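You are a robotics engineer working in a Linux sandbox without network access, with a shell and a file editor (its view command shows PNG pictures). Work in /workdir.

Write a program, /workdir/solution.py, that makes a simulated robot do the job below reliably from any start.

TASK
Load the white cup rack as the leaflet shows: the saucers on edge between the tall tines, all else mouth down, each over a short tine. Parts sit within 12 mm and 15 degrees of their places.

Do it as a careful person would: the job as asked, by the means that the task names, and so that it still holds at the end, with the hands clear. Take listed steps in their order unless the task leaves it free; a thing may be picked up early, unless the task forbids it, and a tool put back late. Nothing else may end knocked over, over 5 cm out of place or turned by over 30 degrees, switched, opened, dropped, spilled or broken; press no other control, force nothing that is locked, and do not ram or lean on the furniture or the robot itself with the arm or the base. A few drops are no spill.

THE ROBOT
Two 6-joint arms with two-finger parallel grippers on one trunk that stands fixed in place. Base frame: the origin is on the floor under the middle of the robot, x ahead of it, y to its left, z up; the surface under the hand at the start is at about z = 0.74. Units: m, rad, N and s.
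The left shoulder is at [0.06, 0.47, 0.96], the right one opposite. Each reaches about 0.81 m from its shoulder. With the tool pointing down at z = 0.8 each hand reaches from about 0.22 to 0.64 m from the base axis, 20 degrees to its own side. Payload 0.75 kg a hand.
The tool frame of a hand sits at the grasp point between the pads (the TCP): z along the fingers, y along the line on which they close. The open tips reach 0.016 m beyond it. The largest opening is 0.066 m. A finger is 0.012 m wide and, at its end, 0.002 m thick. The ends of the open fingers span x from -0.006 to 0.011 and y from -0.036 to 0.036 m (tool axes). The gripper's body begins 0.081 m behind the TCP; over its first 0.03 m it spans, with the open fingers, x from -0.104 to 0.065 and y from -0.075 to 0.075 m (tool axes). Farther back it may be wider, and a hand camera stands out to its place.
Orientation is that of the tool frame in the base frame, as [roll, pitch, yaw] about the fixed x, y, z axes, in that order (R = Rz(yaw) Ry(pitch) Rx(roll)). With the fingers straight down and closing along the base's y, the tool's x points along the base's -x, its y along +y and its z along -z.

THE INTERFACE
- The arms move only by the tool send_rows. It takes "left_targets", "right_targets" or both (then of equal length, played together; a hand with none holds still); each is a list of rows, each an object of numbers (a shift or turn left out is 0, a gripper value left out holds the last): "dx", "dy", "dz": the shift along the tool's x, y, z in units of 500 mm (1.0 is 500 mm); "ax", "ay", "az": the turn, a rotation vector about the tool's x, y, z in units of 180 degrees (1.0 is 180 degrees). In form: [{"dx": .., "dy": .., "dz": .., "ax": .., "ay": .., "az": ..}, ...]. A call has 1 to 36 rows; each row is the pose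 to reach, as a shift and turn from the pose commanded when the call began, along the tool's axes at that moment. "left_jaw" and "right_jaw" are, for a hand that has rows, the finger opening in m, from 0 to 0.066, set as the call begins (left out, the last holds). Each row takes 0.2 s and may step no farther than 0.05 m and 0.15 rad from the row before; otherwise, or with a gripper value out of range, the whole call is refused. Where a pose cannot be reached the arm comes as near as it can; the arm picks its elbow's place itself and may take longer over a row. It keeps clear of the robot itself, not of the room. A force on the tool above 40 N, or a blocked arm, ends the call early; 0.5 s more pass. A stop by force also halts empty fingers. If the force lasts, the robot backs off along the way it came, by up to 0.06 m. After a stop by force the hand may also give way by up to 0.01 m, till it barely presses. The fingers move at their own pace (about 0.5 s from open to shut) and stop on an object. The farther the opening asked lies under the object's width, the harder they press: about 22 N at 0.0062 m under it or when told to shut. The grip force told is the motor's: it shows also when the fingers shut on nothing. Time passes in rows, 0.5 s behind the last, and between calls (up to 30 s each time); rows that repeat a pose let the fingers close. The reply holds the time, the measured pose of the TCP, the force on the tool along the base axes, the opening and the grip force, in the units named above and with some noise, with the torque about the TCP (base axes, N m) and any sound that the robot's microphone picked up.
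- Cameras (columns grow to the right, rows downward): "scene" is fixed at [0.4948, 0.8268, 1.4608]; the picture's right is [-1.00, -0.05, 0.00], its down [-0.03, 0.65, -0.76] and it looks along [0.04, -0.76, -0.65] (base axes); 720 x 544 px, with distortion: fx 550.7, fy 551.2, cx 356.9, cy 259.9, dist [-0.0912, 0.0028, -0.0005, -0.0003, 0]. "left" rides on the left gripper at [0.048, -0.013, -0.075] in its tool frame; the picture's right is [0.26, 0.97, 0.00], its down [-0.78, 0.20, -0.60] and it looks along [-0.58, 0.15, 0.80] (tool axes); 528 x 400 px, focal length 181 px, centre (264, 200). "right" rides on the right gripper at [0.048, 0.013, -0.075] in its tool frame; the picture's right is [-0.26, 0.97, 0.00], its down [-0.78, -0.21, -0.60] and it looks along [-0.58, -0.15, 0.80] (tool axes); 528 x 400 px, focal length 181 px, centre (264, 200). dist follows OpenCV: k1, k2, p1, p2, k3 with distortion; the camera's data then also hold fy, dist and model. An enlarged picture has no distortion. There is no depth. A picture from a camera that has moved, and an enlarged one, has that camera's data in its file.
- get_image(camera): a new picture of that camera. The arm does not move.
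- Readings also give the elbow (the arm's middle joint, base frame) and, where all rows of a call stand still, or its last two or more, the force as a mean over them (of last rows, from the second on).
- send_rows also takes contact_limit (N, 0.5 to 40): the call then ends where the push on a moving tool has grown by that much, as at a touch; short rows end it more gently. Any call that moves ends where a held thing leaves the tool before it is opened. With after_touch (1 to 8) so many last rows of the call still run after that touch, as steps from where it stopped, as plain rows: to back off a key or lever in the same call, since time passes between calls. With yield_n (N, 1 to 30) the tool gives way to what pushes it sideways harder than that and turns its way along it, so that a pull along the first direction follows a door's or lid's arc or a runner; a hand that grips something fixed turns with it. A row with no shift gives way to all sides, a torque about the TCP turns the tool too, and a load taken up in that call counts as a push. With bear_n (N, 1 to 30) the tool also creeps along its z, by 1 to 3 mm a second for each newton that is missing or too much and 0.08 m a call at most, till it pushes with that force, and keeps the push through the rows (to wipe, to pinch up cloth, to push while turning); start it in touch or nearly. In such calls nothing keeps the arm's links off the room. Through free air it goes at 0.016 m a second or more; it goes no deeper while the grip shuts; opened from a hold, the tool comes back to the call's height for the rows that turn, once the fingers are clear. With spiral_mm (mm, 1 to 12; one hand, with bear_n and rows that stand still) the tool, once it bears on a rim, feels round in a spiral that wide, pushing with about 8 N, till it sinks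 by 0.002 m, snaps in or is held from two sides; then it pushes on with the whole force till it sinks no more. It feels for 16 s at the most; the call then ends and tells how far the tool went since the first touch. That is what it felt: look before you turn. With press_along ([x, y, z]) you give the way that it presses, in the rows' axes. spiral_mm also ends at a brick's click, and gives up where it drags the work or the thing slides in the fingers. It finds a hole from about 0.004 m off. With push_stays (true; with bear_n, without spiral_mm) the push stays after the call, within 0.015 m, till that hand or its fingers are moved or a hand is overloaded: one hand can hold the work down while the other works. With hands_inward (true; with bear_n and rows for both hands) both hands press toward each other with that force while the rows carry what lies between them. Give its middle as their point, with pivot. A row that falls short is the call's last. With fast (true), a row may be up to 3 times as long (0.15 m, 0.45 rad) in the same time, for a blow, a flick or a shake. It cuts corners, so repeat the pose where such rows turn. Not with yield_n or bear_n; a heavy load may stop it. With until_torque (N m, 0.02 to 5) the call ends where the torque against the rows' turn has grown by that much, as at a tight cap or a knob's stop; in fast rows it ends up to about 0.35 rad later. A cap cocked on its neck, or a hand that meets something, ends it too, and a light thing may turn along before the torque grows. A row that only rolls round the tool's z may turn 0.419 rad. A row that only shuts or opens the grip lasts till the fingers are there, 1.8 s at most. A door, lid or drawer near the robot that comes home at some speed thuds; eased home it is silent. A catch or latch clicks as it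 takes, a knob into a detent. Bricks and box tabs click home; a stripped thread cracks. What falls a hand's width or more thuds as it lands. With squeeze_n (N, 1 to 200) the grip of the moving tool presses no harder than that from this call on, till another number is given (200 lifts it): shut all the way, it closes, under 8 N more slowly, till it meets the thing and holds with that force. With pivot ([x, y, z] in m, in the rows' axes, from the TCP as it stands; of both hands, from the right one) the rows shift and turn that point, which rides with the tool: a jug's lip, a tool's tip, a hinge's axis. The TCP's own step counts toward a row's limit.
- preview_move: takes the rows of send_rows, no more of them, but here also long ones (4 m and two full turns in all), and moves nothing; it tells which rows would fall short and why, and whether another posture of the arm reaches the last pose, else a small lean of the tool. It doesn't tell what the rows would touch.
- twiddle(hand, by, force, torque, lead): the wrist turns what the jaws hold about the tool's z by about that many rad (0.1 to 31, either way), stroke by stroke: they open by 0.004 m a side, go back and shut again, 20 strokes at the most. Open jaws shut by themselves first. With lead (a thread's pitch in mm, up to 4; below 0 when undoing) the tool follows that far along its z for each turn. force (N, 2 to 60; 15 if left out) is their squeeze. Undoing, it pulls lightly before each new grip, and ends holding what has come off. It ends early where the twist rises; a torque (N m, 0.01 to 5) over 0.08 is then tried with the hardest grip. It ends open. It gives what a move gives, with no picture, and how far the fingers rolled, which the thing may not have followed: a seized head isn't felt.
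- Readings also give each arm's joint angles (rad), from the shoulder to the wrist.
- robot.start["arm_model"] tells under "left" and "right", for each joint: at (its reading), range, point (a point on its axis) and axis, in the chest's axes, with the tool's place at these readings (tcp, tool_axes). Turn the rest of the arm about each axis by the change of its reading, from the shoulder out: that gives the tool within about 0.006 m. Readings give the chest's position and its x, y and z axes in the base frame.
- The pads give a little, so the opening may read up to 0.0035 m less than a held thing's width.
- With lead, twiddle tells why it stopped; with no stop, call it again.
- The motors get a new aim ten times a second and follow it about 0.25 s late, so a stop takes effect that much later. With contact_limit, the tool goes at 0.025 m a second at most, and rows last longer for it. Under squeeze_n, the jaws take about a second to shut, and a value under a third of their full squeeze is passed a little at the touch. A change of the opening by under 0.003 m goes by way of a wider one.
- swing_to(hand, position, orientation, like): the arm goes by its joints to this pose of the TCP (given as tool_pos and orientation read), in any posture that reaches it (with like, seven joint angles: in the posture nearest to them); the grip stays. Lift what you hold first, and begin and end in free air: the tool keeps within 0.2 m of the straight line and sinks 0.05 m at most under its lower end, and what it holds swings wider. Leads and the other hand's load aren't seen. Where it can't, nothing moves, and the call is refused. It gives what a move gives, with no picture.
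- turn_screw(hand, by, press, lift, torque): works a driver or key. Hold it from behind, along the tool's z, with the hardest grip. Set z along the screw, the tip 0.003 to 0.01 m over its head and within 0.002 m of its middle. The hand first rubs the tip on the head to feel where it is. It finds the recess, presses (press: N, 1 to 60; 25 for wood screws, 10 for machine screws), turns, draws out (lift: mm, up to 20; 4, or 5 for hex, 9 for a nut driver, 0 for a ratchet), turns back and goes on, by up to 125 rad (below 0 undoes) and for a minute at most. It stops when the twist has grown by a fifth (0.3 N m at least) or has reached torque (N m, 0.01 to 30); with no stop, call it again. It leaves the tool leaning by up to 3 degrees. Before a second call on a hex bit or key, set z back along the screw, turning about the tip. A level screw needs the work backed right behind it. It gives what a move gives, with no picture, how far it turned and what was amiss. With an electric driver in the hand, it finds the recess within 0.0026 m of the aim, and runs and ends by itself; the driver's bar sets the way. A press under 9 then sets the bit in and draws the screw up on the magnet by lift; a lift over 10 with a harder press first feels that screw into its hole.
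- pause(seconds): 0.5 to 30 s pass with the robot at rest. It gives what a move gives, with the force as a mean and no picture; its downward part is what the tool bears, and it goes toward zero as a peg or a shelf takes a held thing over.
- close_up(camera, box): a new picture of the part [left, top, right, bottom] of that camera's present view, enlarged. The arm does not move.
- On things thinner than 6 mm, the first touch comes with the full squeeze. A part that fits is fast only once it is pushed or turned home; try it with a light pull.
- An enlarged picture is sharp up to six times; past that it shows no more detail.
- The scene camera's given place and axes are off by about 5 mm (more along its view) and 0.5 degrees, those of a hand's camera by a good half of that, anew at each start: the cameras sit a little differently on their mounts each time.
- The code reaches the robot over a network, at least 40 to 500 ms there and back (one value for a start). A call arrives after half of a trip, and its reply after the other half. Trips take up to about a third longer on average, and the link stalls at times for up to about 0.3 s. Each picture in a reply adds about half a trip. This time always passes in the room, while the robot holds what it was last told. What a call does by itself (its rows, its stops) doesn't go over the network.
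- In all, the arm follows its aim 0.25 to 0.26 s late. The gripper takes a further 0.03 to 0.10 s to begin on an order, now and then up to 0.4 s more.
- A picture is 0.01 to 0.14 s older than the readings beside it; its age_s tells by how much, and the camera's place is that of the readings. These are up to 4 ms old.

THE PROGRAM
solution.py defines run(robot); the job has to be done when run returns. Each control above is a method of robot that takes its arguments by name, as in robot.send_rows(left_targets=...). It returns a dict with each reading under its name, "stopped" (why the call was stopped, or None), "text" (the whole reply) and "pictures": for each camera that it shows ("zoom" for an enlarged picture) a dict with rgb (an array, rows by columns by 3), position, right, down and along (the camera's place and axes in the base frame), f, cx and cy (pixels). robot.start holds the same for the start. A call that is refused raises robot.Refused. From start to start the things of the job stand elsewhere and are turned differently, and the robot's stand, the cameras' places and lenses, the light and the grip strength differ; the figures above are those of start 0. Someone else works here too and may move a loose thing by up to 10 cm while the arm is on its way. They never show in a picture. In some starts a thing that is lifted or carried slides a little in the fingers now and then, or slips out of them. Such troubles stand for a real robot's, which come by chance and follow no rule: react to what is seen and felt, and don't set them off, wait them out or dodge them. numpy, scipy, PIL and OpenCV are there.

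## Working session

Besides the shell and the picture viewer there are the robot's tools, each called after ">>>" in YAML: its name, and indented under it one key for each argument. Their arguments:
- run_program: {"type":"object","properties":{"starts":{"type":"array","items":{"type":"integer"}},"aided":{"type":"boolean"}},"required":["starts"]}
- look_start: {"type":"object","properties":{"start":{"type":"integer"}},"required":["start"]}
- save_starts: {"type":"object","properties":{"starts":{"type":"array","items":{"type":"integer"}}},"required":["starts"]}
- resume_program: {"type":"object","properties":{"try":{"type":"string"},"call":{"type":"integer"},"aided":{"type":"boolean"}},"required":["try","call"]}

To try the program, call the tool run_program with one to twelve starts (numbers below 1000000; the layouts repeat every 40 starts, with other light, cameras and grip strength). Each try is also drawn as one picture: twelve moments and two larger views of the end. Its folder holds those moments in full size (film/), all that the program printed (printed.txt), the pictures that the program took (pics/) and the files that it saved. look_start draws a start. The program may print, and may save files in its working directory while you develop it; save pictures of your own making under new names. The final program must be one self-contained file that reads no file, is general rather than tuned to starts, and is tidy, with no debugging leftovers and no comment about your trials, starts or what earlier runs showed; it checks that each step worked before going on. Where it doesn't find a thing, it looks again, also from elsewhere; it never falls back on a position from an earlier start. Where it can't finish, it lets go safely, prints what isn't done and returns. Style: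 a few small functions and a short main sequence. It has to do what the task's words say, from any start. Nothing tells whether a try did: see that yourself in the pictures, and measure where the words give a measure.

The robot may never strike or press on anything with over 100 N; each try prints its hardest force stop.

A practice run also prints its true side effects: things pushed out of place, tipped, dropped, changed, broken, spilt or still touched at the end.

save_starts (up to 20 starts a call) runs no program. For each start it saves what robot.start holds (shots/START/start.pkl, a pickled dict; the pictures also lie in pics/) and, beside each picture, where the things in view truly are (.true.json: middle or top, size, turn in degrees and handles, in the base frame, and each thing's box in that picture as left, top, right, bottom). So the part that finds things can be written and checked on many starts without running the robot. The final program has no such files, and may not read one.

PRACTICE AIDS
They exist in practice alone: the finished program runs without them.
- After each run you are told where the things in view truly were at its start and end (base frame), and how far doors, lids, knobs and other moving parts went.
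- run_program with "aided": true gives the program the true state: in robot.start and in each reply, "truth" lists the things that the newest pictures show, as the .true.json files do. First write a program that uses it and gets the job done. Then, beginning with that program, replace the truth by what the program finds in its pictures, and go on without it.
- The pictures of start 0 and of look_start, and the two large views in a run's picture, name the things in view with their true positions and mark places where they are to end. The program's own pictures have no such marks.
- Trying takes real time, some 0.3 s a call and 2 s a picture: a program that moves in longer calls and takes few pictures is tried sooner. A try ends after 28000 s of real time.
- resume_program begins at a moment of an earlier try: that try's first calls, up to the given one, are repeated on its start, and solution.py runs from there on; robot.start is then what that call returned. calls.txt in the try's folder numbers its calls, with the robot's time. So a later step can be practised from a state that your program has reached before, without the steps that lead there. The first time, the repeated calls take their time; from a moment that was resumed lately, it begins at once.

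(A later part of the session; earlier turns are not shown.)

```bash
cd /workdir; cat src/58_fit.py src/60_cell.py src/70_plan.py
```

```text
# ---------------------------------------------------------------- finding things by their outlines

def fitness(views, kind, poses, reach=0.003, unseen=0):
    """How well the pictures show a thing at each of these poses, from -1 to 1: the contrast across its outlines.

    The more of them is hidden, the nearer this comes to `unseen`."""
    votes = np.tanh(np.hstack([kind.votes(view, np.reshape(poses, (-1, 4, 4)), reach) for view in views]))
    doubt = 0.2 * len(views) * samples(reach)
    return (np.nansum(votes, 1) + doubt * unseen) / (np.isfinite(votes).sum(1) + doubt)


def apart(poses, other):
    """How far poses of a round thing are from another one; a centimetre or 15 degrees count as 1."""
    return length(poses[..., :3, 3] - other[:3, 3]) / 0.01 + angle(poses[..., :3, 2], other[:3, 2]) / 0.26


def refine(views, kind, guess, shift, spin, axes=np.eye(3), stay=0):
    """The pose near a guess that suits the pictures best, sought so far along and about the given axes.

    Each step `apart` from the guess has to gain `stay`."""
    def poses(steps):
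        return pose(turn(steps[:, 3:] * spin @ axes.T) @ guess[:3, :3], guess[:3, 3] + steps[:, :3] * shift @ axes.T)

    def cost(steps, reach):
        return stay * apart(poses(steps), guess) - fitness(views, kind, poses(steps), reach)

    return poses(descend(cost, np.geomspace(np.clip(0.6 * np.max(shift), 0.003, 0.012), 0.0007, 10).clip(0.0015)))[0]


def peaks(poses, scores, count, gap):
    """The best of some poses, no two of them nearer to each other than a gap."""
    for _ in range(count):
        best = poses[scores.argmax()]
        scores = np.where(apart(poses, best) < gap, -9, scores)
        yield best


def in_hand(views, kind, tool, grip):
    """The pose of a thing in a tool's fingers; it may have slid and swung since it sat as `grip` tells."""
    slides, swings = grid(*[np.linspace(-0.016, 0.016, 9)] * 2) @ [X, Z], spun(Y, np.linspace(-0.6, 0.6, 11))
    guess, rough = tool @ kind.seated(grip), tool @ kind.seated(pairs(moved(PAD + slides), swings @ moved(-PAD) @ grip))
    starts = [guess, *peaks(rough, fitness(views, kind, rough, FINE) - 0.02 * apart(rough, guess), 3, 1)]
    ends = np.array([refine(views, kind, start, [0.004, 0.002, 0.004], [0.03, 0.08, 0.03], tool[:3, :3], 0.02)
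                     for start in starts] + [refine(views, kind, guess, 0.008, 0.12)])
    return ends[np.argmax(fitness(views, kind, ends, 0.002) - 0.02 * apart(ends, guess))]


def at_rest(views, kind, spot):
    """The thing that stands or lies at a spot, in the way that suits the pictures best."""
    near, found = moved(spot + grid(*[np.linspace(-1, 1, 5) * kind.step] * 2, [0])), []
    for guesses, spin, likely in kind.rests:
        rough = pairs(near, kind.set_down(guesses))
        scores = fitness(views, kind, rough, 0.006)
        if scores.max() > 0.25 or not found:
            where = refine(views, kind, rough[scores.argmax()], [0.007, 0.007, 0.004], spin)
            found.append((fitness(views, kind, where)[0] + likely, where))
    where = refine(views, kind, max(found, key=lambda each: each[0])[1], 0.004, 0.15, stay=0.05)
    return Thing(kind, where, fitness(views, kind, where)[0])


def detect(views, kind, spots):
    """Things of a kind that rest at or between these spots of a surface."""
    rough = pairs(moved(spots), kind.set_down(np.array([each[0] for each, _, _ in kind.rests[:4]])))
    scores = np.hstack([fitness(views, kind, part, 0.009) for part in np.array_split(rough, len(rough) // 3000 + 1)])
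    things = []
    while scores.max() > 0.3 and len(things) < 9:
        spot = spots[scores.argmax() * len(spots) // len(rough)]
        things.append(at_rest(views, kind, spot))
        for middle in (spot, things[-1].middle):
            scores[length(rough[:, :2, 3] - middle[:2]) < 0.033] = -1
    return [thing for thing in things if thing.seen > kind.seen
            and max(view.shows(apply(thing.pose, kind.hull)).mean() for view in views) > 0.6]


def find_leaflet(views, rack):
    spots = grid(np.arange(0.18, 0.45, 0.02), np.arange(-0.3, 0.3, 0.02), [-0.008])
    rough = rack @ pairs(moved(spots), spun(Z, np.linspace(-0.6, 0.6, 9)))
    views = [view for view in views if view.holds(view.project(apply(rack, [0.33, 0, 0.1])))]
    return refine(views, Leaflet, rough[fitness(views, Leaflet, rough, 0.02).argmax()], [0.02, 0.02, 0], 0.1 * Z)

# ---------------------------------------------------------------- the room, and moving and looking in it

ROOMY = 0.035  # more room than this is of no use
WALL = -0.63  # the wall on the right, in the rack's frame
BENCH = np.array([0.185, 0.835])  # the front and the top of the robot's own stand
RAISE = np.array([0, -0.14, 0, 0, 0, 0])  # lifts the hand at the shoulder
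PEGS = np.vstack([segment([x, y, -0.06], [x, y, 0.021], 0.004) for x in (-0.0235, 0.0235) for y in (-0.012, 0.012)]
                 + [box([x - 0.007, -0.035, -0.06], [x + 0.007, 0.035, -0.047], 0.006) for x in (-0.042, 0.042)])


class Cell:
    """What is known about the arms, the rack and the things."""

    def __init__(self, arms):
        self.arms, self.things, self.fallen, self.tried = arms, [], [], np.zeros((0, 3))
        self.random, self.unrest = np.random.default_rng(0), 0
        self.rack, views = calibrate(arms)
        self.level = self.rack[2, 3] - 0.003  # between the mat and the bare table
        self.leaflet = find_leaflet(views, self.rack)
        self.fixed = np.vstack([apply(self.rack, RACK), apply(self.leaflet, Leaflet.surface)])

    def other(self, arm):
        return self.arms[arm is self.arms[0]]

    def nearer(self, point):
        return min(self.arms, key=lambda arm: length(point - arm.shoulder))

    def loose(self, kind):
        return [thing for thing in self.things if thing.kind is kind and not thing.loaded]

    def tries(self, thing):
        """How often a hand has set out for a thing at that spot."""
        return (length(self.tried - thing.middle) < 0.03).sum()

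    def whim(self, count=None):
        """Random costs that grow from attempt to attempt, so that what has failed is not just done again."""
        return self.unrest * self.random.random(count)

    def room(self, *without):
        """A function that tells how far sets of points keep from everything but these arms and things."""
        things = [apply(thing.pose, thing.kind.surface) for thing in self.things if thing not in without]
        things += [thing.middle + PEGS for thing in self.loose(SAUCER)]
        arms = [arm.points(arm.joints, arm.width, arm.load) for arm in self.arms if arm not in without]
        tree = cKDTree(np.vstack([self.fixed] + things + arms), balanced_tree=False)
        level = min([self.level] + [thing.underside - 0.003 for thing in self.things if thing in without])
        return lambda points: np.min([tree.query(points, distance_upper_bound=ROOMY)[0].clip(0, ROOMY),
                                      points[..., 2] - level, points[..., 1] - self.rack[1, 3] - WALL,
                                      (points[..., ::2] - BENCH).max(-1)], (0, -1))

    def detours(self, arm, start, goal):
        """Postures that a move may pass through: first ever higher ones, then any."""
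        for a, b in sorted(product(range(3), range(3)), key=sum):
            yield start + a * RAISE, goal + b * RAISE
        yield start + RAISE, *(np.r_[q[0], -0.1, 1.3, q[3:]] for q in (start, goal)), goal + RAISE
        yield start + RAISE, arm.solve(resting(arm)), goal + RAISE
        for spread in np.linspace(0.1, 0.5, 300):
            yield self.random.normal([start + RAISE, goal + RAISE], spread).clip(*arm.limits.T)

    def travel(self, arm, tool, jaw=None):
        """Move to a pose by the joints, on the way that keeps clearest of everything."""
        room, start, goal, ways = self.room(arm), arm.joints, arm.solve(tool), []
        for count, via in enumerate(self.detours(arm, start, goal)):
            path = joint_path(start, *via, goal)
            free = room(arm.points(np.vstack([start, path]), max(arm.width, jaw or 0), arm.load)[:, ::3])
            if free.min() > min(free[0], free[-1], 0.015) - 0.003:
                ways.append((shortfall(free[1:-1], ROOMY).sum() + 0.01 * len(path), path))
            if ways and (count > 30 or free[2:-2].min(initial=1) > ROOMY - 0.005):
                return arm.swing(*min(ways, key=lambda way: way[0])[1], jaw=jaw)
        raise Trouble(f"the {arm.side} arm has no free way")

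    def rest(self, arm):
        if length(arm.miss(resting(arm))) > 0.02 or arm.astray:
            self.travel(arm, resting(arm), None if arm.load else OPEN)
        if arm.astray:
            arm.confirm_aim()

    def look(self, arm, point, radius):
        """An enlarged picture of what lies round a point; what the other hand may cover is marked."""
        view, other = arm.look(point + radius * np.vstack([np.eye(3), -np.eye(3)])), self.other(arm)
        view.hide([apply(other.pose, part) for part in gripper(other.width)])
        return view

    def gaze(self, arm, point, distance, cost):
        """Bring a camera to where it sees a point; `cost` judges the directions from the point to the camera."""
        tools = gazes(arm, point, distance * np.array([1, 1.2, 1.5]), (3, 15, 30, 45, 60, 75, 88))
        postures, eyes = arm.solve(tools), apply(tools, arm.mount[:3, 3]) - point
        costs = cost(unit(eyes)) + 2 * length(eyes) / distance + 0.2 * np.abs(postures - arm.joints).sum(1)
        room = self.room(arm)
        for best in np.argsort(costs + self.whim(len(costs)))[:600]:
            if room(arm.points(postures[best], OPEN)[::3]) > 0.03:
                return self.travel(arm, tools[best], OPEN)
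        raise Trouble(f"the {arm.side} camera finds no place to look from")

    def look_twice(self, spot, radius):
        """Two pictures of a spot, one from above and one from a little aside."""
        arm = self.nearer(spot)
        self.rest(self.other(arm))
        self.gaze(arm, spot, 0.15 + radius, lambda way: 3 * np.abs(angle(way, Z) - 0.35))
        first = self.look(arm, spot, radius)
        before = first.pose[:3, 3] - spot
        self.gaze(arm, spot, 0.15 + radius, lambda way: 4 * np.abs(angle(way, before) - 0.6) + 2 * angle(way, Z))
        return [first, self.look(arm, spot, radius)]

    def ground(self, spots, radius, step):
        """Points round some spots, on the table or on the rack's floor."""
        area = grid(*(np.arange(each.min() - radius, each.max() + radius, step) for each in spots.T[:2]), [self.level])
        area = area[(length(area[:, None, :2] - spots[:, :2]).min(1) < radius) & (area[:, 1] > self.rack[1, 3] + WALL)]
        return area + np.outer((np.abs(apply(inverse(self.rack), area)) < RACK.max(0)).all(1), 0.011 * Z)

    def scan(self, spots, radius, kinds):
        """Look at spots and bring the list of loose things round them up to date; gives the pictures."""
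        views = [view for spot in spots for view in self.look_twice(spot, radius)]
        for kind in kinds:
            for thing in self.loose(kind):
                if fitness(views, kind, thing.pose, 0.006, unseen=1) < 0.3:
                    self.things.remove(thing)
            for thing in detect(views, kind, self.ground(spots, radius, kind.step)):
                self.note(thing)
            extra = sum(thing.kind is kind for thing in self.things) - len(kind.places)
            for thing in sorted(self.loose(kind), key=lambda each: each.seen - 0.05 * self.tries(each))[:max(extra, 0)]:
                self.things.remove(thing)
        return views

    def note(self, thing):
        """Add a thing that was seen, unless it is a picture on the leaflet or a worse sight of a known one."""
        ahead, aside, _ = apply(inverse(self.leaflet), thing.middle)
        same = [other for other in self.things if length(other.middle - thing.middle) < 0.032]
        if (ahead < 0 or abs(aside) > 0.21) and all(thing.seen > min(other.seen, thing.kind.seen + 0.08)
                                                    and not other.loaded for other in same):
            self.things = [other for other in self.things if other not in same] + [thing]
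            thing.loaded = any(sits_at(thing, place) for place in self.rack @ thing.kind.places)

    def take_away(self, thing):
        """A thing has been lifted; the stand's pegs stay where a saucer was."""
        self.things.remove(thing)
        if thing.kind is SAUCER and apply(inverse(self.rack), thing.middle)[1] > RACK[:, 1].max():
            self.fixed = np.vstack([self.fixed, thing.middle + PEGS])

    def filled(self, place):
        return any(thing.loaded and sits_at(thing, place) for thing in self.things)


def sits_at(thing, place):
    return length(thing.middle - place[:3, 3]) < 0.01 and angle(thing.pose[:3, 2], place[:3, 2]) < 0.22

# ---------------------------------------------------------------- choosing grips

ABOVE = 0.09  # from how high a hand comes down to a thing, and how high it lifts it
CLEAR = 0.025  # how far it then goes along its fingers
AWAY = 0.075  # from how far a hand comes to the other's load
HANDOVER = 2  # what it costs to change hands
SPINS = spun(Z, circle(24))
ATTITUDES = pairs(pairs(spun(Z, circle(12)), spun(Y, np.radians([90, 110, 135, 160]))), spun(Z, circle(12)))


def strain(arm, tools):
    """What it costs an arm to come down to these tool poses and to rise from them; 99 and more if it cannot."""
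    ease = arm.ease(tools, backed(tools, CLEAR), shifted(tools, ABOVE * Z))
    return np.where(ease > 0.02, 5 * shortfall(ease, 0.25), 99 - ease)


def stances(arm, room, poses, grips, costs, opening, slack=0.3):
    """The ways to come down to a thing at one of these poses with one of these grips, up to `slack` above the cheapest.

    Gives their costs, their tool poses and their grips' indices, the best first."""
    tools, found = pairs(pairs(poses, SPINS), grips), []
    postures, costs = arm.solve(tools), np.broadcast_to(costs, (len(poses), len(SPINS), len(grips))).ravel()
    costs = (costs + strain(arm, tools) + angle(tools[:, :3, 2], -Z) ** 2 + 0.1 * np.abs(postures[:, 5])
             + 8 * shortfall(1 - np.abs(tools[:, 2, 1]), 0.8))
    order = np.argsort(costs)[:min((costs < 99).sum(), 600)]
    for batch in (order[first:first + 30] for first in range(0, len(order), 30)):
        if found and costs[batch[0]] > min(found)[0] + slack:
            break
        points = arm.points(postures[batch], opening)
        free = np.min([room(points), room(points[:, ::2] + 0.02 * Z),
                       room(points[:, 1::2] - CLEAR * tools[batch, None, :3, 2])], 0)
        found += [(costs[i] + 12 * shortfall(each, 0.013), i) for i, each in zip(batch, free) if each > 0.003]
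    return [(cost, tools[i], i % len(grips)) for cost, i in sorted(found) if cost <= min(found)[0] + slack]


def by_the_tips(arm, room, thing, roll, opening):
    """The best way to take a beaker in a cramped spot, and its cost: askew, near an end or with the very fingertips."""
    axis, (ahead, aside, _) = thing.pose[:3, 2], thing.middle - arm.shoulder

    def tools(steps):
        heading, tilt, twist, height, depth, _ = (steps * [0.6, 0.5, 0.7, 0.025, 0.012, 0]).T
        turned = spun(Z, np.arctan2(aside, ahead) + heading) @ spun(Y, 2.5 + tilt) @ spun(Z, roll + twist)
        return shifted(turned, thing.middle + np.outer(height, axis)) @ moved(-PAD - np.outer(depth, Z))

    def cost(steps, _=None):
        tool = tools(steps)
        pad, hand = apply(inverse(thing.pose) @ tool, PAD), np.vstack(gripper(opening, 0.006))
        poor = np.array([length(pad[:, :2]) / 0.01, tool[:, :3, 1] @ axis / 0.27,
                         (np.abs(pad[:, 2]) - thing.kind.height / 2 + 0.016).clip(0) / 0.011])
        costs = np.minimum(strain(arm, tool), 12 - 200 * arm.ease(tool).clip(max=0.02)) + (poor ** 2 + poor ** 8).sum(0)
        free = np.zeros((len(tool), len(hand)))
        free[costs < 30] = room(apply(tool[costs < 30], hand)[..., None, :])
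        return costs + 15 * shortfall(free.min(1), 0.013) + shortfall(free, 0.006).sum(1).clip(0, 40) ** 0.5 * 8

    best = descend(cost, range(16), 150)
    return cost(best)[0], tools(best)[0]


def pick_stance(cell, thing, onward):
    """The best way to pick a thing up, or None: its cost, the tool's pose and the fingers' opening."""
    kind, arm, room = thing.kind, cell.nearer(thing.middle), cell.room(*cell.arms, thing)
    ways = stances(arm, room, thing.pose[None], kind.grips, onward[arm], kind.opening, 0.3 + cell.unrest)
    cramped = not ways or ways[0][0] > onward[arm][ways[0][2]] + 6
    ways = [(cost, tool, kind.opening) for cost, tool, _ in ways]
    for roll in circle(2) if cramped and kind is not SAUCER else []:
        cost, tool = by_the_tips(arm, room, thing, roll, kind.release + 0.004)
        ways += [(cost + onward[arm].min() + HANDOVER, tool, kind.release + 0.004)] * int(cost < 16)
    return min(ways, key=lambda way: way[0] + cell.whim(), default=None)


def place_stances(cell, arm, kind, place, grips, costs, slack=0.3):
    """The ways to bring a thing to a place with one of these grips; the less askew, the better."""
    poses = shifted(spun(Z, kind.leeway) @ pose(place[:3, :3]), place[:3, 3])
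    costs = 20 * np.abs(kind.leeway)[:, None, None] + costs
    return stances(arm, cell.room(*cell.arms), poses, grips, costs, kind.release, slack)


def put_stances(cell, arm, place):
    return place_stances(cell, arm, arm.load.kind, place, inverse(arm.load.grip)[None], 0)


def passing(kind, held, grips):
    """What it costs to pass a thing from a grip to each of these: the less room between the hands, the more."""
    hand = np.vstack(gripper(kind.opening) + gripper(kind.release - 0.012)[:2])
    tree = cKDTree(apply(held, hand), balanced_tree=False)
    free = tree.query(apply(grips, hand[::2]), distance_upper_bound=0.015)[0].min(1).clip(0, 0.015)
    return np.where(free > 0.004, HANDOVER + 6 * shortfall(free, 0.015), np.inf)


@cache
def passings(kind):
    """The least cost of passing a thing from each of its grips to each other one."""
    grips = kind.grips[::2]
    costs = [passing(kind, held, pairs(SPINS[:13:2], grips)).reshape(-1, len(grips)).min(0) for held in grips]
    return np.kron(costs, np.ones((2, 2)))


def route(cell, kind, place):
    """For each arm and grip, the least cost of bringing a thing held so to a place, from hand to hand if need be."""
    costs = {arm: np.full(len(kind.grips), np.inf) for arm in cell.arms}
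    for arm in cell.arms:
        for cost, _, index in place_stances(cell, arm, kind, place, kind.grips, kind.grip_costs, 3)[::-1]:
            costs[arm][index] = cost
    for arm in 3 * cell.arms:
        costs[arm] = np.minimum(costs[arm], kind.grip_costs + (passings(kind) + costs[cell.other(arm)]).min(1))
    return costs


def next_grips(cell, holder, place, onward):
    """The grips with which the other hand should take a thing, and their costs; none if the holder should put it."""
    kind, grips = holder.load.kind, pairs(SPINS[::2], holder.load.kind.grips)
    costs = passing(kind, inverse(holder.load.grip), grips) + np.tile(onward[cell.other(holder)], len(SPINS) // 2)
    direct = put_stances(cell, holder, place)
    if direct and direct[0][0] < costs.min():
        return []
    if costs.min() == np.inf:
        raise Trouble(f"there is no way to bring the {kind.name} to its place")
    return [(costs[i], grips[i]) for i in np.argsort(costs)[:60] if costs[i] < costs.min() + 2]


def meeting_poses(cell):
    """Tool poses low over the rack, in which a hand may offer a thing."""
    spots = apply(cell.rack, grid((-0.08, -0.02, 0.04), (-0.12, -0.06, 0, 0.06, 0.12), (0.15, 0.19, 0.24)))
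    return pairs(moved(spots), ATTITUDES)


def meeting(cell, holder, tools, options, spare):
    """The best of these poses of the holder and of these grips of the taker, or None.

    The hands keep `spare` metres from everything else, and their joints keep off their limits accordingly."""
    thing, taker = holder.load, cell.other(holder)
    ease = holder.ease(tools, backed(tools, AWAY))
    tools, ease = tools[ease > 4 * spare], ease[ease > 4 * spare]
    if not len(tools) or not options:
        return None
    costs = (2 * shortfall(ease, 0.35) + 0.2 * np.abs(holder.solve(tools) - holder.joints).sum(1)
             + 8 * length(tools[:, :3, 3] - apply(cell.rack, [-0.03, 0, 0.05])))
    takes = pairs(tools @ thing.grip, [grip for _, grip in options])
    ease = taker.ease(takes, backed(takes, AWAY))
    costs = (np.add.outer(costs, [cost for cost, _ in options]).ravel() + 2 * shortfall(ease, 0.35)
             + 0.1 * np.abs(taker.solve(takes)[:, 3:] - [0, 1, 0]).sum(1) + 99 * (ease < 4 * spare))
    room = cell.room(*cell.arms)
    for best in np.argsort(costs + cell.whim(len(costs)))[:min(1500, (costs < 99).sum())]:
        tool, take = tools[best // len(options)], takes[best]
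        if all(room(arm.points(arm.solve(np.array([each, backed(each, AWAY)])), OPEN, arm.load)[:, ::3]).min() > spare
               for arm, each in ((holder, tool), (taker, take))):
            return tool, options[best % len(options)][1]
    return None
```

```bash
cd /workdir; cat src/80_moves.py src/90_main.py; awk 'length>120{print FILENAME": "FNR": "length}' src/*.py
```

```text
# ---------------------------------------------------------------- picking, handing over and putting

def approach(arm, *tools, within=0.002):
    arm.line(*tools)
    if not arm.settle(tools[-1], within):
        raise Trouble(f"something is in the {arm.side} hand's way")


def short_of(thing, grip):
    """The tool's pose on its way to a grip when the fingertips are a centimetre short of the thing."""
    return backed(thing.pose @ grip, 0.026 - apply(inverse(grip), thing.kind.hull)[:, 2].min())


def over(thing, grip):
    """The tool's pose on its way down to a grip when the fingertips are a centimetre above the thing."""
    near, top = backed(thing.pose @ grip, CLEAR), apply(thing.pose, thing.kind.hull)[:, 2].max()
    return shifted(near, max(0, top + 0.01 - apply(near, 0.016 * Z)[2]) * Z)


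def holds(arm, kind):
    return kind.narrowest < arm.width < kind.release


def close_on(arm, thing):
    """Shut the fingers on a thing and make sure by their opening that they have it as planned."""
    arm.jaw(0, 6)
    grip = thing.kind.seated(inverse(arm.pose) @ thing.pose)
    if not thing.kind.well_held(arm.width, grip):
        raise Trouble(f"the {arm.side} hand did not get a good hold of the {thing.kind.name}")
    arm.load, thing.grip = thing, grip


def check_grip(cell, holder):
    """See how a thing sits in the fingers, with the hand's own camera and, from the side, with the other one."""
    thing, (_, closing, fingers) = holder.load, holder.pose[:3, :3].T
    middle = apply(holder.pose, thing.grip[:3, 3])
    cell.gaze(cell.other(holder), middle, 0.22, lambda way: 5 * (0.7 - np.abs(way @ closing)).clip(0)
              + 4 * (angle(way, fingers) - 2).clip(0) + 3 * np.abs(angle(way, Z) - 1.2))
    if not holds(holder, thing.kind):
        raise Trouble(f"the {thing.kind.name} has left the {holder.side} hand")
    views = [cell.look(arm, middle, thing.kind.radius + 0.035) for arm in cell.arms]
    thing.pose = in_hand(views, thing.kind, holder.pose, thing.grip)
    thing.grip = inverse(holder.pose) @ thing.pose
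    return views


def pick(cell, thing, onward):
    """Look closely at a thing and lift it."""
    kind, cell.tried = thing.kind, np.vstack([cell.tried, thing.middle])
    views = cell.scan(thing.middle[None], 0.11, [kind, *NEIGHBOURS.get(kind, [])])
    thing = min(cell.loose(kind), key=lambda each: length(each.middle - thing.middle) - 0.1 * each.seen, default=None)
    if thing is None or fitness(views, kind, thing.pose) < kind.seen:
        raise Trouble(f"the {kind.name} is not where it was")
    way, arm = pick_stance(cell, thing, onward), cell.nearer(thing.middle)
    if not way:
        raise Trouble(f"the {kind.name} cannot be reached")
    grip = inverse(thing.pose) @ way[1]
    cell.rest(cell.other(arm))
    cell.travel(arm, shifted(over(thing, grip), 0.03 * Z), way[2])
    for _ in range(3):
        approach(arm, over(thing, grip), within=0.004)
        view, before = cell.look(arm, thing.middle, kind.radius + 0.035), thing.middle
        thing.pose = refine(views + [view] if kind is SAUCER else [view], kind, thing.pose,
                            [0.006, 0.006, 0.003 * (kind is SAUCER)], 0.1 * Z, stay=0.03)
        if fitness([view], kind, thing.pose, unseen=0.5) < 0.27:
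            raise Trouble(f"the {kind.name} has been moved")
        if length(thing.middle - before) < 0.003:
            break
    approach(arm, backed(thing.pose @ grip, CLEAR), thing.pose @ grip)
    close_on(arm, thing)
    cell.take_away(thing)
    arm.line(shifted(arm.pose, ABOVE * Z))


def hand_over(cell, holder, place, onward):
    """Offer a thing to the other hand, which takes it unless it has slid so that it has to be offered anew."""
    thing, taker, options = holder.load, cell.other(holder), next_grips(cell, holder, place, onward)
    offer = (meeting(cell, holder, meeting_poses(cell), options[:12], 0.025)
             or meeting(cell, holder, meeting_poses(cell), options[::3], 0.018))
    if not offer:
        raise Trouble("the hands cannot meet")
    cell.rest(taker)
    cell.travel(holder, offer[0])
    check_grip(cell, holder)
    offer = meeting(cell, holder, holder.pose[None], next_grips(cell, holder, place, onward), 0.012)
    if offer:
        grip, way_out = offer[1], backed(short_of(thing, inverse(thing.grip)), 0.02)
        cell.travel(taker, backed(short_of(thing, grip), 0.025), thing.kind.opening)
        approach(taker, short_of(thing, grip), within=0.003)
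        approach(taker, thing.pose @ grip)
        close_on(taker, thing)
        holder.load = None
        holder.jaw(thing.kind.opening)
        holder.line(way_out)
        cell.rest(holder)


def let_go(cell, arm):
    """Open the fingers a little and take them out of the way."""
    thing, tool = arm.load, arm.pose
    arm.load, thing.pose = None, tool @ thing.grip
    cell.things.append(thing)
    arm.jaw(min(arm.width + 0.013, OPEN))
    arm.line(backed(tool, CLEAR), shifted(backed(tool, CLEAR), 0.055 * Z))


def verify(views, thing, place):
    """Note where the pictures show a thing that should be at a place, and whether it is."""
    ends = np.array([refine(views, thing.kind, place, *size, stay=0.05) for size in ((0.004, 0.06), (0.016, 0.25))])
    seen = fitness(views, thing.kind, ends, unseen=0.3)
    thing.pose, thing.seen = ends[np.argmax(seen - 0.05 * apart(ends, place))], seen.max()
    thing.loaded = sits_at(thing, place) and thing.seen > 0.17


def put(cell, arm, place):
    """Lower the thing in a hand to a place and let go, unless it has slid so that it has to change hands again."""
    thing, kind = arm.load, arm.load.kind
    cell.rest(cell.other(arm))
    cell.travel(arm, shifted(put_stances(cell, arm, place)[0][1], ABOVE * Z))
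    check_grip(cell, arm)
    tools = [tool for _, tool, _ in put_stances(cell, arm, place)]
    turns = [length(turn_of(tool[:3, :3] @ arm.pose[:3, :3].T)) for tool in tools]
    if min(turns, default=1) < 0.3:
        for shift in kind.way_in:
            approach(arm, shifted(tools[np.argmin(turns)], shift), within=[0.0015, 0.0015, 0.003])
        let_go(cell, arm)
        verify([cell.look(each, thing.middle, kind.radius + 0.04) for each in cell.arms], thing, place)
        if not thing.loaded:
            verify(cell.look_twice(place[:3, 3], 0.09), thing, place)
        if not thing.loaded:
            raise Trouble(f"the {kind.name} is not at its place")


def set_aside(cell, arm):
    """Set the thing in a hand down on a free bit of the mat."""
    thing, kind = arm.load, arm.load.kind
    spots = apply(cell.rack, grid((-0.12, -0.04, 0.04, 0.12), arm.sign * np.array([0.27, 0.33, 0.39]), [0.002]))
    poses, room = pairs(moved(spots), kind.set_down(np.array([each[0] for each, _, _ in kind.rests]))), cell.room(arm)
    poses = poses[room(apply(shifted(poses, 0.02 * Z), kind.surface)) > 0.012]
    ways = len(poses) and stances(arm, cell.room(*cell.arms), poses, inverse(thing.grip)[None], 0, kind.release)
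    if not ways:
        raise Trouble(f"there is no room to set the {kind.name} down")
    cell.travel(arm, shifted(ways[0][1], ABOVE * Z))
    approach(arm, ways[0][1])
    let_go(cell, arm)

# ---------------------------------------------------------------- the job

USUAL = {SAUCER: [(0.09, 0.33)], CUP: [(-0.07, 0.33)],  # where to look first, in the rack's frame
         GLASS: [(-0.06, -0.4), (0.16, -0.42), (0.2, -0.2)], EGG_CUP: [(-0.08, -0.33)]}
EVERYWHERE = grid((-0.07, 0.15), (0.45, 0.22, 0, -0.22, -0.45))


def survey(cell, kind):
    """Look for loose things of a kind: where they usually are and where one fell, else all over the table."""
    def scan(spots):
        cell.scan(apply(cell.rack, np.c_[spots, [0.03] * len(spots)]), 0.18, [kind, *NEIGHBOURS.get(kind, [])])

    scan(USUAL[kind])
    if cell.fallen:
        scan(cell.fallen)
    for spot in EVERYWHERE:
        if not cell.loose(kind):
            scan([spot])
    if not cell.loose(kind):
        raise Trouble(f"no {kind.name} is to be seen")


def recover(cell):
    """After a trouble: forget loads that are gone, and bring the hands back into free air."""
    for arm in cell.arms:
        arm.jaw(0 if arm.load else min(arm.width + 0.012, OPEN))
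        if arm.load and not holds(arm, arm.load.kind):
            arm.load, cell.fallen = None, [apply(inverse(cell.rack), arm.pose[:3, 3])[:2]]
    for arm in sorted(cell.arms, key=lambda arm: arm.load is not None):
        room = cell.room(arm)
        ways = [between(arm.pose, out, 0.02, 1) for out in (shifted(arm.pose, 0.07 * Z), backed(arm.pose, 0.07))]
        ways = [way for way in ways if arm.ease(*way) > -0.1]
        if ways and room(arm.points(arm.joints, arm.width, arm.load)) < 0.02:
            arm.line(max(ways, key=lambda way: room(arm.points(arm.solve(way), arm.width, arm.load)).sum())[-1])
        if not arm.load:
            cell.rest(arm)
        elif arm.astray:
            arm.confirm_aim()


def next_thing(cell, kind, onward):
    """The loose thing that is seen best and costs least; one behind the rack goes while a hand still gets across."""
    def cost(thing):
        way, (ahead, aside, _) = pick_stance(cell, thing, onward), apply(inverse(cell.rack), thing.middle)
        if not way:
            return 99 + cell.tries(thing)
        return ((0 if ahead > 0.14 and abs(aside) < 0.2 else way[0] + 5) + 2 * cell.tries(thing)
                + 30 * shortfall(thing.seen, kind.seen + 0.2))
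    return min(cell.loose(kind), key=cost)


def advance(cell, kind, place):
    """Take the next step toward having a thing of a kind at a place."""
    holder, onward = next((arm for arm in cell.arms if arm.load), None), route(cell, kind, place)
    if not holder and not cell.loose(kind):
        survey(cell, kind)
    elif not holder:
        pick(cell, next_thing(cell, kind, onward), onward)
    elif holder.load.kind is not kind:
        set_aside(cell, holder)
    elif next_grips(cell, holder, place, onward):
        hand_over(cell, holder, place, onward)
    else:
        put(cell, holder, place)


def load(cell, kind, place):
    """Bring a thing of a kind to a place in the rack, in several attempts if need be."""
    for attempt in range(10):
        cell.unrest = 0.3 * attempt
        try:
            if attempt:
                recover(cell)
            if attempt and not any(arm.load for arm in cell.arms):
                survey(cell, kind)
            for _ in range(9):
                if cell.filled(place):
                    return
                advance(cell, kind, place)
        except Trouble as trouble:
            print(trouble)


def inspect(cell):
    """Look whether all that was put into the rack is still at its place."""
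    for kind in KINDS:
        places = cell.rack @ kind.places
        views = cell.look_twice(places[:, :3, 3].mean(0), 0.12)
        for thing, place in product(cell.things, places):
            if thing.loaded and sits_at(thing, place):
                verify(views, thing, place)


def missing(cell):
    return [(kind, place) for kind in KINDS for place in cell.rack @ kind.places if not cell.filled(place)]


def clear_hands(cell):
    recover(cell)
    for arm in cell.arms:
        if arm.load:
            set_aside(cell, arm)
        cell.rest(arm)


def run(robot):
    try:
        cell = Cell(both_arms(robot))
    except Trouble as trouble:
        return print(f"not done: the rack is not loaded, as {trouble}")
    for _ in range(2):
        for kind, place in missing(cell):
            load(cell, kind, place)
        try:
            clear_hands(cell)
            inspect(cell)
            clear_hands(cell)
        except Trouble as trouble:
            print(trouble)
        if not missing(cell):
            break
    for kind, _ in missing(cell):
        print(f"not done: a place for one {kind.name} is not filled")
```

>>> run_program:
  starts: [9,26,31,32,24,1,21,35]
  aided: true

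```text
start 9: the program ran to its end; ended at 2057 s after 801 calls; force stops 0; side effects: none; picture: runs/021_start9/film.png
truly, at the start (base frame, m): espresso saucer middle [0.52, 0.399, 0.808], turned -90.0 degrees; espresso saucer middle [0.52, 0.353, 0.808], turned -90.0 degrees; espresso saucer middle [0.52, 0.307, 0.808], turned -90.0 degrees; espresso saucer middle [0.52, 0.261, 0.808], turned -90.0 degrees; espresso cup middle [0.405, 0.38, 0.775], turned -90.0 degrees; espresso cup middle [0.405, 0.285, 0.775], turned -90.0 degrees; espresso cup middle [0.311, 0.399, 0.775], turned 132.0 degrees; espresso cup middle [0.313, 0.285, 0.775], turned -90.0 degrees; shot glass middle [0.656, -0.036, 0.76], turned 96.0 degrees; shot glass middle [0.287, -0.512, 0.76], turned -171.0 degrees; shot glass middle [0.504, -0.308, 0.778], turned 26.0 degrees; shot glass middle [0.498, -0.466, 0.77], turned 144.0 degrees; egg cup middle [0.388, -0.28, 0.77], turned -90.0 degrees; egg cup middle [0.388, -0.372, 0.77], turned -90.0 degrees; egg cup middle [0.306, -0.28, 0.77], turned -90.0 degrees; egg cup middle [0.306, -0.372, 0.77], turned -90.0 degrees
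truly, at the end (base frame, m): espresso saucer middle [0.504, 0.104, 0.817], turned -5.0 degrees; espresso saucer middle [0.504, 0.014, 0.817], turned -4.0 degrees; espresso saucer middle [0.504, 0.059, 0.817], turned 1.0 degrees; espresso saucer middle [0.504, 0.149, 0.817], turned -44.0 degrees; espresso cup middle [0.331, 0.051, 0.783], turned -176.0 degrees; espresso cup middle [0.398, 0.052, 0.783], turned -177.0 degrees; espresso cup middle [0.33, 0.143, 0.783], turned -172.0 degrees; espresso cup middle [0.396, 0.141, 0.783], turned -101.0 degrees; shot glass middle [0.529, -0.064, 0.786], turned -43.0 degrees; shot glass middle [0.465, -0.143, 0.786], turned 4.0 degrees; shot glass middle [0.46, -0.067, 0.786], turned -126.0 degrees; shot glass middle [0.529, -0.143, 0.786], turned -3.0 degrees; egg cup middle [0.396, -0.066, 0.778], turned -35.0 degrees; egg cup middle [0.331, -0.141, 0.778], turned 44.0 degrees; egg cup middle [0.396, -0.144, 0.778], turned 61.0 degrees; egg cup middle [0.331, -0.064, 0.778], turned 8.0 degrees

start 26: the program ran to its end; ended at 2327 s after 836 calls; force stops 0; side effects: none; picture: runs/021_start26/film.png
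truly, at the start (base frame, m): espresso saucer middle [0.52, 0.449, 0.808], turned -90.0 degrees; espresso saucer middle [0.52, 0.403, 0.808], turned -90.0 degrees; espresso saucer middle [0.52, 0.357, 0.808], turned -90.0 degrees; espresso saucer middle [0.52, 0.311, 0.808], turned -90.0 degrees; espresso cup middle [0.405, 0.43, 0.775], turned -90.0 degrees; espresso cup middle [0.405, 0.335, 0.775], turned -90.0 degrees; espresso cup middle [0.313, 0.43, 0.775], turned -90.0 degrees; espresso cup middle [0.296, 0.341, 0.775], turned -125.0 degrees; shot glass middle [0.757, -0.336, 0.77], turned -174.0 degrees; shot glass middle [0.656, -0.009, 0.766], turned -27.0 degrees; shot glass middle [0.693, -0.24, 0.77], turned 175.0 degrees; egg cup middle [0.388, -0.23, 0.77], turned -90.0 degrees; egg cup middle [0.388, -0.322, 0.77], turned -90.0 degrees; egg cup middle [0.306, -0.23, 0.77], turned -90.0 degrees; egg cup middle [0.306, -0.322, 0.77], turned -90.0 degrees; cup rack middle [0.428, 0.05, 0.793], turned -90.0 degrees
truly, at the end (base frame, m): espresso saucer middle [0.504, 0.063, 0.817], turned -2.0 degrees; espresso saucer middle [0.504, 0.108, 0.817], turned -5.0 degrees; espresso saucer middle [0.504, 0.154, 0.817], turned -1.0 degrees; espresso saucer middle [0.504, 0.198, 0.817], turned -7.0 degrees; espresso cup middle [0.333, 0.105, 0.783], turned -178.0 degrees; espresso cup middle [0.331, 0.191, 0.783], turned -30.0 degrees; espresso cup middle [0.397, 0.191, 0.783], turned -34.0 degrees; espresso cup middle [0.398, 0.104, 0.783], turned -134.0 degrees; shot glass middle [0.529, -0.092, 0.786], turned 168.0 degrees; shot glass middle [0.463, -0.092, 0.786], turned 28.0 degrees; shot glass middle [0.53, -0.016, 0.786], turned 80.0 degrees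; shot glass middle [0.46, -0.016, 0.786], turned 150.0 degrees; egg cup middle [0.331, -0.015, 0.778], turned 24.0 degrees; egg cup middle [0.398, -0.091, 0.778], turned -36.0 degrees; egg cup middle [0.33, -0.093, 0.778], turned 37.0 degrees; egg cup middle [0.396, -0.015, 0.778], turned -22.0 degrees

start 31: the program ran to its end; ended at 2235 s after 860 calls; force stops 0; side effects: none; picture: runs/021_start31/film.png
truly, at the start (base frame, m): espresso saucer middle [0.62, 0.349, 0.808], turned -90.0 degrees; espresso saucer middle [0.62, 0.303, 0.808], turned -90.0 degrees; espresso saucer middle [0.62, 0.257, 0.808], turned -90.0 degrees; espresso saucer middle [0.62, 0.211, 0.808], turned -90.0 degrees; espresso cup middle [0.505, 0.33, 0.775], turned -90.0 degrees; espresso cup middle [0.505, 0.235, 0.775], turned -90.0 degrees; espresso cup middle [0.413, 0.33, 0.775], turned -90.0 degrees; espresso cup middle [0.413, 0.235, 0.775], turned -90.0 degrees; shot glass middle [0.606, -0.333, 0.778], turned -125.0 degrees; shot glass middle [0.78, -0.276, 0.76], turned -109.0 degrees; shot glass middle [0.634, -0.565, 0.77], turned -107.0 degrees; shot glass middle [0.673, -0.41, 0.778], turned 42.0 degrees; egg cup middle [0.488, -0.33, 0.77], turned -90.0 degrees; egg cup middle [0.488, -0.422, 0.77], turned -90.0 degrees; egg cup middle [0.388, -0.344, 0.77], turned -41.0 degrees; egg cup middle [0.406, -0.422, 0.77], turned -90.0 degrees
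truly, at the end (base frame, m): espresso saucer middle [0.604, 0.099, 0.817], turned -3.0 degrees; espresso saucer middle [0.604, 0.009, 0.817], turned 0.0 degrees; espresso saucer middle [0.604, -0.037, 0.817], turned -2.0 degrees; espresso saucer middle [0.604, 0.053, 0.818], turned -1.0 degrees; espresso cup middle [0.496, 0.003, 0.783], turned -174.0 degrees; espresso cup middle [0.496, 0.091, 0.783], turned 14.0 degrees; espresso cup middle [0.431, 0.002, 0.783], turned 175.0 degrees; espresso cup middle [0.432, 0.09, 0.783], turned -8.0 degrees; shot glass middle [0.628, -0.193, 0.786], turned -92.0 degrees; shot glass middle [0.626, -0.115, 0.786], turned 164.0 degrees; shot glass middle [0.562, -0.115, 0.786], turned 131.0 degrees; shot glass middle [0.562, -0.192, 0.786], turned -59.0 degrees; egg cup middle [0.497, -0.192, 0.778], turned 76.0 degrees; egg cup middle [0.497, -0.116, 0.778], turned 123.0 degrees; egg cup middle [0.43, -0.192, 0.778], turned 15.0 degrees; egg cup middle [0.43, -0.114, 0.778], turned -74.0 degrees

start 32: the program ran to its end; ended at 3225 s after 1265 calls; force stops 0; side effects: none; picture: runs/021_start32/film.png
truly, at the start (base frame, m): espresso saucer middle [0.52, 0.349, 0.808], turned -90.0 degrees; espresso saucer middle [0.52, 0.303, 0.808], turned -90.0 degrees; espresso saucer middle [0.52, 0.257, 0.808], turned -90.0 degrees; espresso saucer middle [0.52, 0.211, 0.808], turned -90.0 degrees; espresso cup middle [0.405, 0.33, 0.775], turned -90.0 degrees; espresso cup middle [0.405, 0.235, 0.775], turned -90.0 degrees; espresso cup middle [0.313, 0.33, 0.775], turned -90.0 degrees; espresso cup middle [0.313, 0.235, 0.775], turned -90.0 degrees; shot glass middle [0.366, -0.544, 0.77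], turned -131.0 degrees; shot glass middle [0.674, -0.384, 0.77], turned -49.0 degrees; shot glass middle [0.654, -0.141, 0.766], turned -30.0 degrees; shot glass middle [0.503, -0.438, 0.778], turned 142.0 degrees; egg cup middle [0.378, -0.309, 0.77], turned -132.0 degrees; egg cup middle [0.392, -0.405, 0.77], turned 128.0 degrees; egg cup middle [0.3, -0.302, 0.77], turned 103.0 degrees; egg cup middle [0.305, -0.399, 0.77], turned 30.0 degrees
truly, at the end (base frame, m): espresso saucer middle [0.504, 0.099, 0.817], turned -6.0 degrees; espresso saucer middle [0.504, 0.053, 0.817], turned -2.0 degrees; espresso saucer middle [0.504, -0.041, 0.818], turned 3.0 degrees; espresso saucer middle [0.504, 0.008, 0.817], turned -1.0 degrees; espresso cup middle [0.331, 0.001, 0.783], turned 174.0 degrees; espresso cup middle [0.396, 0.004, 0.783], turned 10.0 degrees; espresso cup middle [0.332, 0.092, 0.783], turned -168.0 degrees; espresso cup middle [0.397, 0.09, 0.783], turned -167.0 degrees; shot glass middle [0.531, -0.191, 0.786], turned -35.0 degrees; shot glass middle [0.463, -0.193, 0.786], turned 101.0 degrees; shot glass middle [0.529, -0.116, 0.786], turned 62.0 degrees; shot glass middle [0.463, -0.115, 0.786], turned -99.0 degrees; egg cup middle [0.395, -0.192, 0.778], turned 101.0 degrees; egg cup middle [0.396, -0.115, 0.778], turned 109.0 degrees; egg cup middle [0.33, -0.117, 0.778], turned -61.0 degrees; egg cup middle [0.33, -0.192, 0.778], turned -154.0 degrees

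start 24: the program ran to its end; ended at 2104 s after 871 calls; force stops 0; side effects: none; picture: runs/021_start24/film.png
truly, at the start (base frame, m): espresso saucer middle [0.67, 0.399, 0.808], turned -90.0 degrees; espresso saucer middle [0.67, 0.353, 0.808], turned -90.0 degrees; espresso saucer middle [0.67, 0.307, 0.808], turned -90.0 degrees; espresso saucer middle [0.67, 0.261, 0.808], turned -90.0 degrees; espresso cup middle [0.555, 0.38, 0.775], turned -90.0 degrees; espresso cup middle [0.555, 0.285, 0.775], turned -90.0 degrees; espresso cup middle [0.486, 0.377, 0.775], turned -92.0 degrees; espresso cup middle [0.463, 0.285, 0.775], turned -90.0 degrees; shot glass middle [0.699, -0.322, 0.778], turned -165.0 degrees; shot glass middle [0.623, -0.275, 0.778], turned -90.0 degrees; shot glass middle [0.529, -0.468, 0.77], turned -93.0 degrees; egg cup middle [0.535, -0.264, 0.77], turned 156.0 degrees; egg cup middle [0.533, -0.389, 0.77], turned 14.0 degrees; egg cup middle [0.439, -0.258, 0.77], turned 149.0 degrees; egg cup middle [0.45, -0.386, 0.77], turned -121.0 degrees; cup rack middle [0.578, 0.0, 0.793], turned -90.0 degrees
truly, at the end (base frame, m): espresso saucer middle [0.654, 0.014, 0.817], turned -179.0 degrees; espresso saucer middle [0.654, 0.057, 0.817], turned -1.0 degrees; espresso saucer middle [0.654, 0.149, 0.817], turned 11.0 degrees; espresso saucer middle [0.654, 0.103, 0.817], turned -4.0 degrees; espresso cup middle [0.549, 0.053, 0.783], turned -145.0 degrees; espresso cup middle [0.473, 0.055, 0.783], turned 158.0 degrees; espresso cup middle [0.546, 0.143, 0.783], turned -4.0 degrees; espresso cup middle [0.481, 0.14, 0.783], turned -82.0 degrees; shot glass middle [0.615, -0.141, 0.786], turned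 -4.0 degrees; shot glass middle [0.679, -0.141, 0.786], turned -62.0 degrees; shot glass middle [0.615, -0.064, 0.786], turned -120.0 degrees; shot glass middle [0.677, -0.065, 0.786], turned -105.0 degrees; egg cup middle [0.546, -0.063, 0.778], turned 101.0 degrees; egg cup middle [0.478, -0.143, 0.778], turned 134.0 degrees; egg cup middle [0.481, -0.065, 0.778], turned 48.0 degrees; egg cup middle [0.546, -0.142, 0.778], turned -65.0 degrees

start 1: the program ran to its end; ended at 2010 s after 812 calls; force stops 0; side effects: none; picture: runs/021_start1/film.png
truly, at the start (base frame, m): espresso saucer middle [0.52, 0.399, 0.808], turned -90.0 degrees; espresso saucer middle [0.52, 0.353, 0.808], turned -90.0 degrees; espresso saucer middle [0.52, 0.307, 0.808], turned -90.0 degrees; espresso saucer middle [0.52, 0.261, 0.808], turned -90.0 degrees; espresso cup middle [0.405, 0.38, 0.775], turned -90.0 degrees; espresso cup middle [0.405, 0.285, 0.775], turned -90.0 degrees; espresso cup middle [0.313, 0.38, 0.775], turned -90.0 degrees; espresso cup middle [0.313, 0.285, 0.775], turned -90.0 degrees; shot glass middle [0.604, -0.433, 0.778], turned -67.0 degrees; shot glass middle [0.498, -0.509, 0.76], turned 13.0 degrees; shot glass middle [0.567, -0.246, 0.778], turned 74.0 degrees; shot glass middle [0.701, -0.287, 0.77], turned -108.0 degrees; egg cup middle [0.388, -0.28, 0.77], turned -90.0 degrees; egg cup middle [0.388, -0.372, 0.77], turned -90.0 degrees; egg cup middle [0.307, -0.263, 0.77], turned -86.0 degrees; egg cup middle [0.316, -0.366, 0.77], turned -5.0 degrees
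truly, at the end (base frame, m): espresso saucer middle [0.504, 0.014, 0.817], turned -5.0 degrees; espresso saucer middle [0.504, 0.059, 0.817], turned 0.0 degrees; espresso saucer middle [0.504, 0.104, 0.817], turned -6.0 degrees; espresso saucer middle [0.504, 0.149, 0.817], turned -1.0 degrees; espresso cup middle [0.398, 0.053, 0.783], turned 35.0 degrees; espresso cup middle [0.331, 0.052, 0.783], turned 163.0 degrees; espresso cup middle [0.396, 0.14, 0.783], turned -69.0 degrees; espresso cup middle [0.332, 0.141, 0.783], turned 97.0 degrees; shot glass middle [0.53, -0.141, 0.786], turned 109.0 degrees; shot glass middle [0.53, -0.062, 0.786], turned -112.0 degrees; shot glass middle [0.463, -0.142, 0.786], turned 2.0 degrees; shot glass middle [0.462, -0.065, 0.786], turned -11.0 degrees; egg cup middle [0.397, -0.142, 0.778], turned 90.0 degrees; egg cup middle [0.33, -0.063, 0.778], turned 14.0 degrees; egg cup middle [0.33, -0.144, 0.778], turned -168.0 degrees; egg cup middle [0.396, -0.065, 0.778], turned -102.0 degrees

start 21: the program ran to its end; ended at 2314 s after 773 calls; force stops 0; side effects: none; picture: runs/021_start21/film.png
truly, at the start (base frame, m): espresso saucer middle [0.52, 0.349, 0.808], turned -90.0 degrees; espresso saucer middle [0.52, 0.303, 0.808], turned -90.0 degrees; espresso saucer middle [0.52, 0.257, 0.808], turned -90.0 degrees; espresso saucer middle [0.52, 0.211, 0.808], turned -90.0 degrees; espresso cup middle [0.405, 0.33, 0.775], turned -90.0 degrees; espresso cup middle [0.405, 0.235, 0.775], turned -90.0 degrees; espresso cup middle [0.327, 0.34, 0.775], turned 116.0 degrees; espresso cup middle [0.313, 0.235, 0.775], turned -90.0 degrees; shot glass middle [0.472, -0.456, 0.778], turned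 153.0 degrees; shot glass middle [0.67, -0.237, 0.76], turned -112.0 degrees; shot glass middle [0.553, -0.535, 0.77], turned -82.0 degrees; shot glass middle [0.677, -0.31, 0.77], turned 1.0 degrees; egg cup middle [0.388, -0.33, 0.77], turned -90.0 degrees; egg cup middle [0.388, -0.422, 0.77], turned -90.0 degrees; egg cup middle [0.291, -0.317, 0.77], turned 104.0 degrees; egg cup middle [0.306, -0.422, 0.77], turned -90.0 degrees
truly, at the end (base frame, m): espresso saucer middle [0.504, 0.054, 0.817], turned -4.0 degrees; espresso saucer middle [0.504, -0.036, 0.817], turned 0.0 degrees; espresso saucer middle [0.504, 0.009, 0.818], turned -7.0 degrees; espresso saucer middle [0.504, 0.099, 0.817], turned -5.0 degrees; espresso cup middle [0.398, 0.09, 0.783], turned -157.0 degrees; espresso cup middle [0.397, 0.004, 0.783], turned 177.0 degrees; espresso cup middle [0.331, 0.003, 0.783], turned -55.0 degrees; espresso cup middle [0.33, 0.091, 0.783], turned -178.0 degrees; shot glass middle [0.462, -0.193, 0.786], turned -83.0 degrees; shot glass middle [0.528, -0.116, 0.786], turned 176.0 degrees; shot glass middle [0.525, -0.191, 0.786], turned 131.0 degrees; shot glass middle [0.466, -0.115, 0.786], turned -134.0 degrees; egg cup middle [0.398, -0.194, 0.778], turned 50.0 degrees; egg cup middle [0.396, -0.116, 0.778], turned -54.0 degrees; egg cup middle [0.327, -0.113, 0.778], turned 122.0 degrees; egg cup middle [0.328, -0.189, 0.778], turned -70.0 degrees

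start 35: the program ran to its end; ended at 2009 s after 818 calls; force stops 0; side effects: none; picture: runs/021_start35/film.png
truly, at the start (base frame, m): espresso saucer middle [0.57, 0.299, 0.808], turned -90.0 degrees; espresso saucer middle [0.57, 0.253, 0.808], turned -90.0 degrees; espresso saucer middle [0.57, 0.207, 0.808], turned -90.0 degrees; espresso saucer middle [0.57, 0.161, 0.808], turned -90.0 degrees; espresso cup middle [0.465, 0.263, 0.775], turned 176.0 degrees; espresso cup middle [0.455, 0.185, 0.775], turned -90.0 degrees; espresso cup middle [0.363, 0.28, 0.775], turned -90.0 degrees; espresso cup middle [0.363, 0.185, 0.775], turned -90.0 degrees; shot glass middle [0.641, -0.524, 0.778], turned -39.0 degrees; shot glass middle [0.733, -0.421, 0.76], turned 83.0 degrees; shot glass middle [0.717, -0.292, 0.76], turned 93.0 degrees; shot glass middle [0.475, -0.608, 0.77], turned -100.0 degrees; egg cup middle [0.438, -0.38, 0.77], turned -90.0 degrees; egg cup middle [0.425, -0.491, 0.77], turned -75.0 degrees; egg cup middle [0.356, -0.38, 0.77], turned -90.0 degrees; egg cup middle [0.356, -0.472, 0.77], turned -90.0 degrees
truly, at the end (base frame, m): espresso saucer middle [0.554, -0.086, 0.817], turned 1.0 degrees; espresso saucer middle [0.554, -0.041, 0.817], turned 1.0 degrees; espresso saucer middle [0.554, 0.004, 0.817], turned 1.0 degrees; espresso saucer middle [0.554, 0.049, 0.817], turned 2.0 degrees; espresso cup middle [0.446, 0.042, 0.783], turned -71.0 degrees; espresso cup middle [0.448, -0.046, 0.783], turned 157.0 degrees; espresso cup middle [0.382, 0.041, 0.783], turned -94.0 degrees; espresso cup middle [0.38, -0.046, 0.783], turned -17.0 degrees; shot glass middle [0.515, -0.241, 0.786], turned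 -116.0 degrees; shot glass middle [0.511, -0.165, 0.786], turned -64.0 degrees; shot glass middle [0.578, -0.166, 0.786], turned -41.0 degrees; shot glass middle [0.579, -0.242, 0.786], turned -47.0 degrees; egg cup middle [0.38, -0.242, 0.778], turned 144.0 degrees; egg cup middle [0.447, -0.164, 0.778], turned -60.0 degrees; egg cup middle [0.379, -0.165, 0.778], turned 93.0 degrees; egg cup middle [0.446, -0.241, 0.778], turned -143.0 degrees
```

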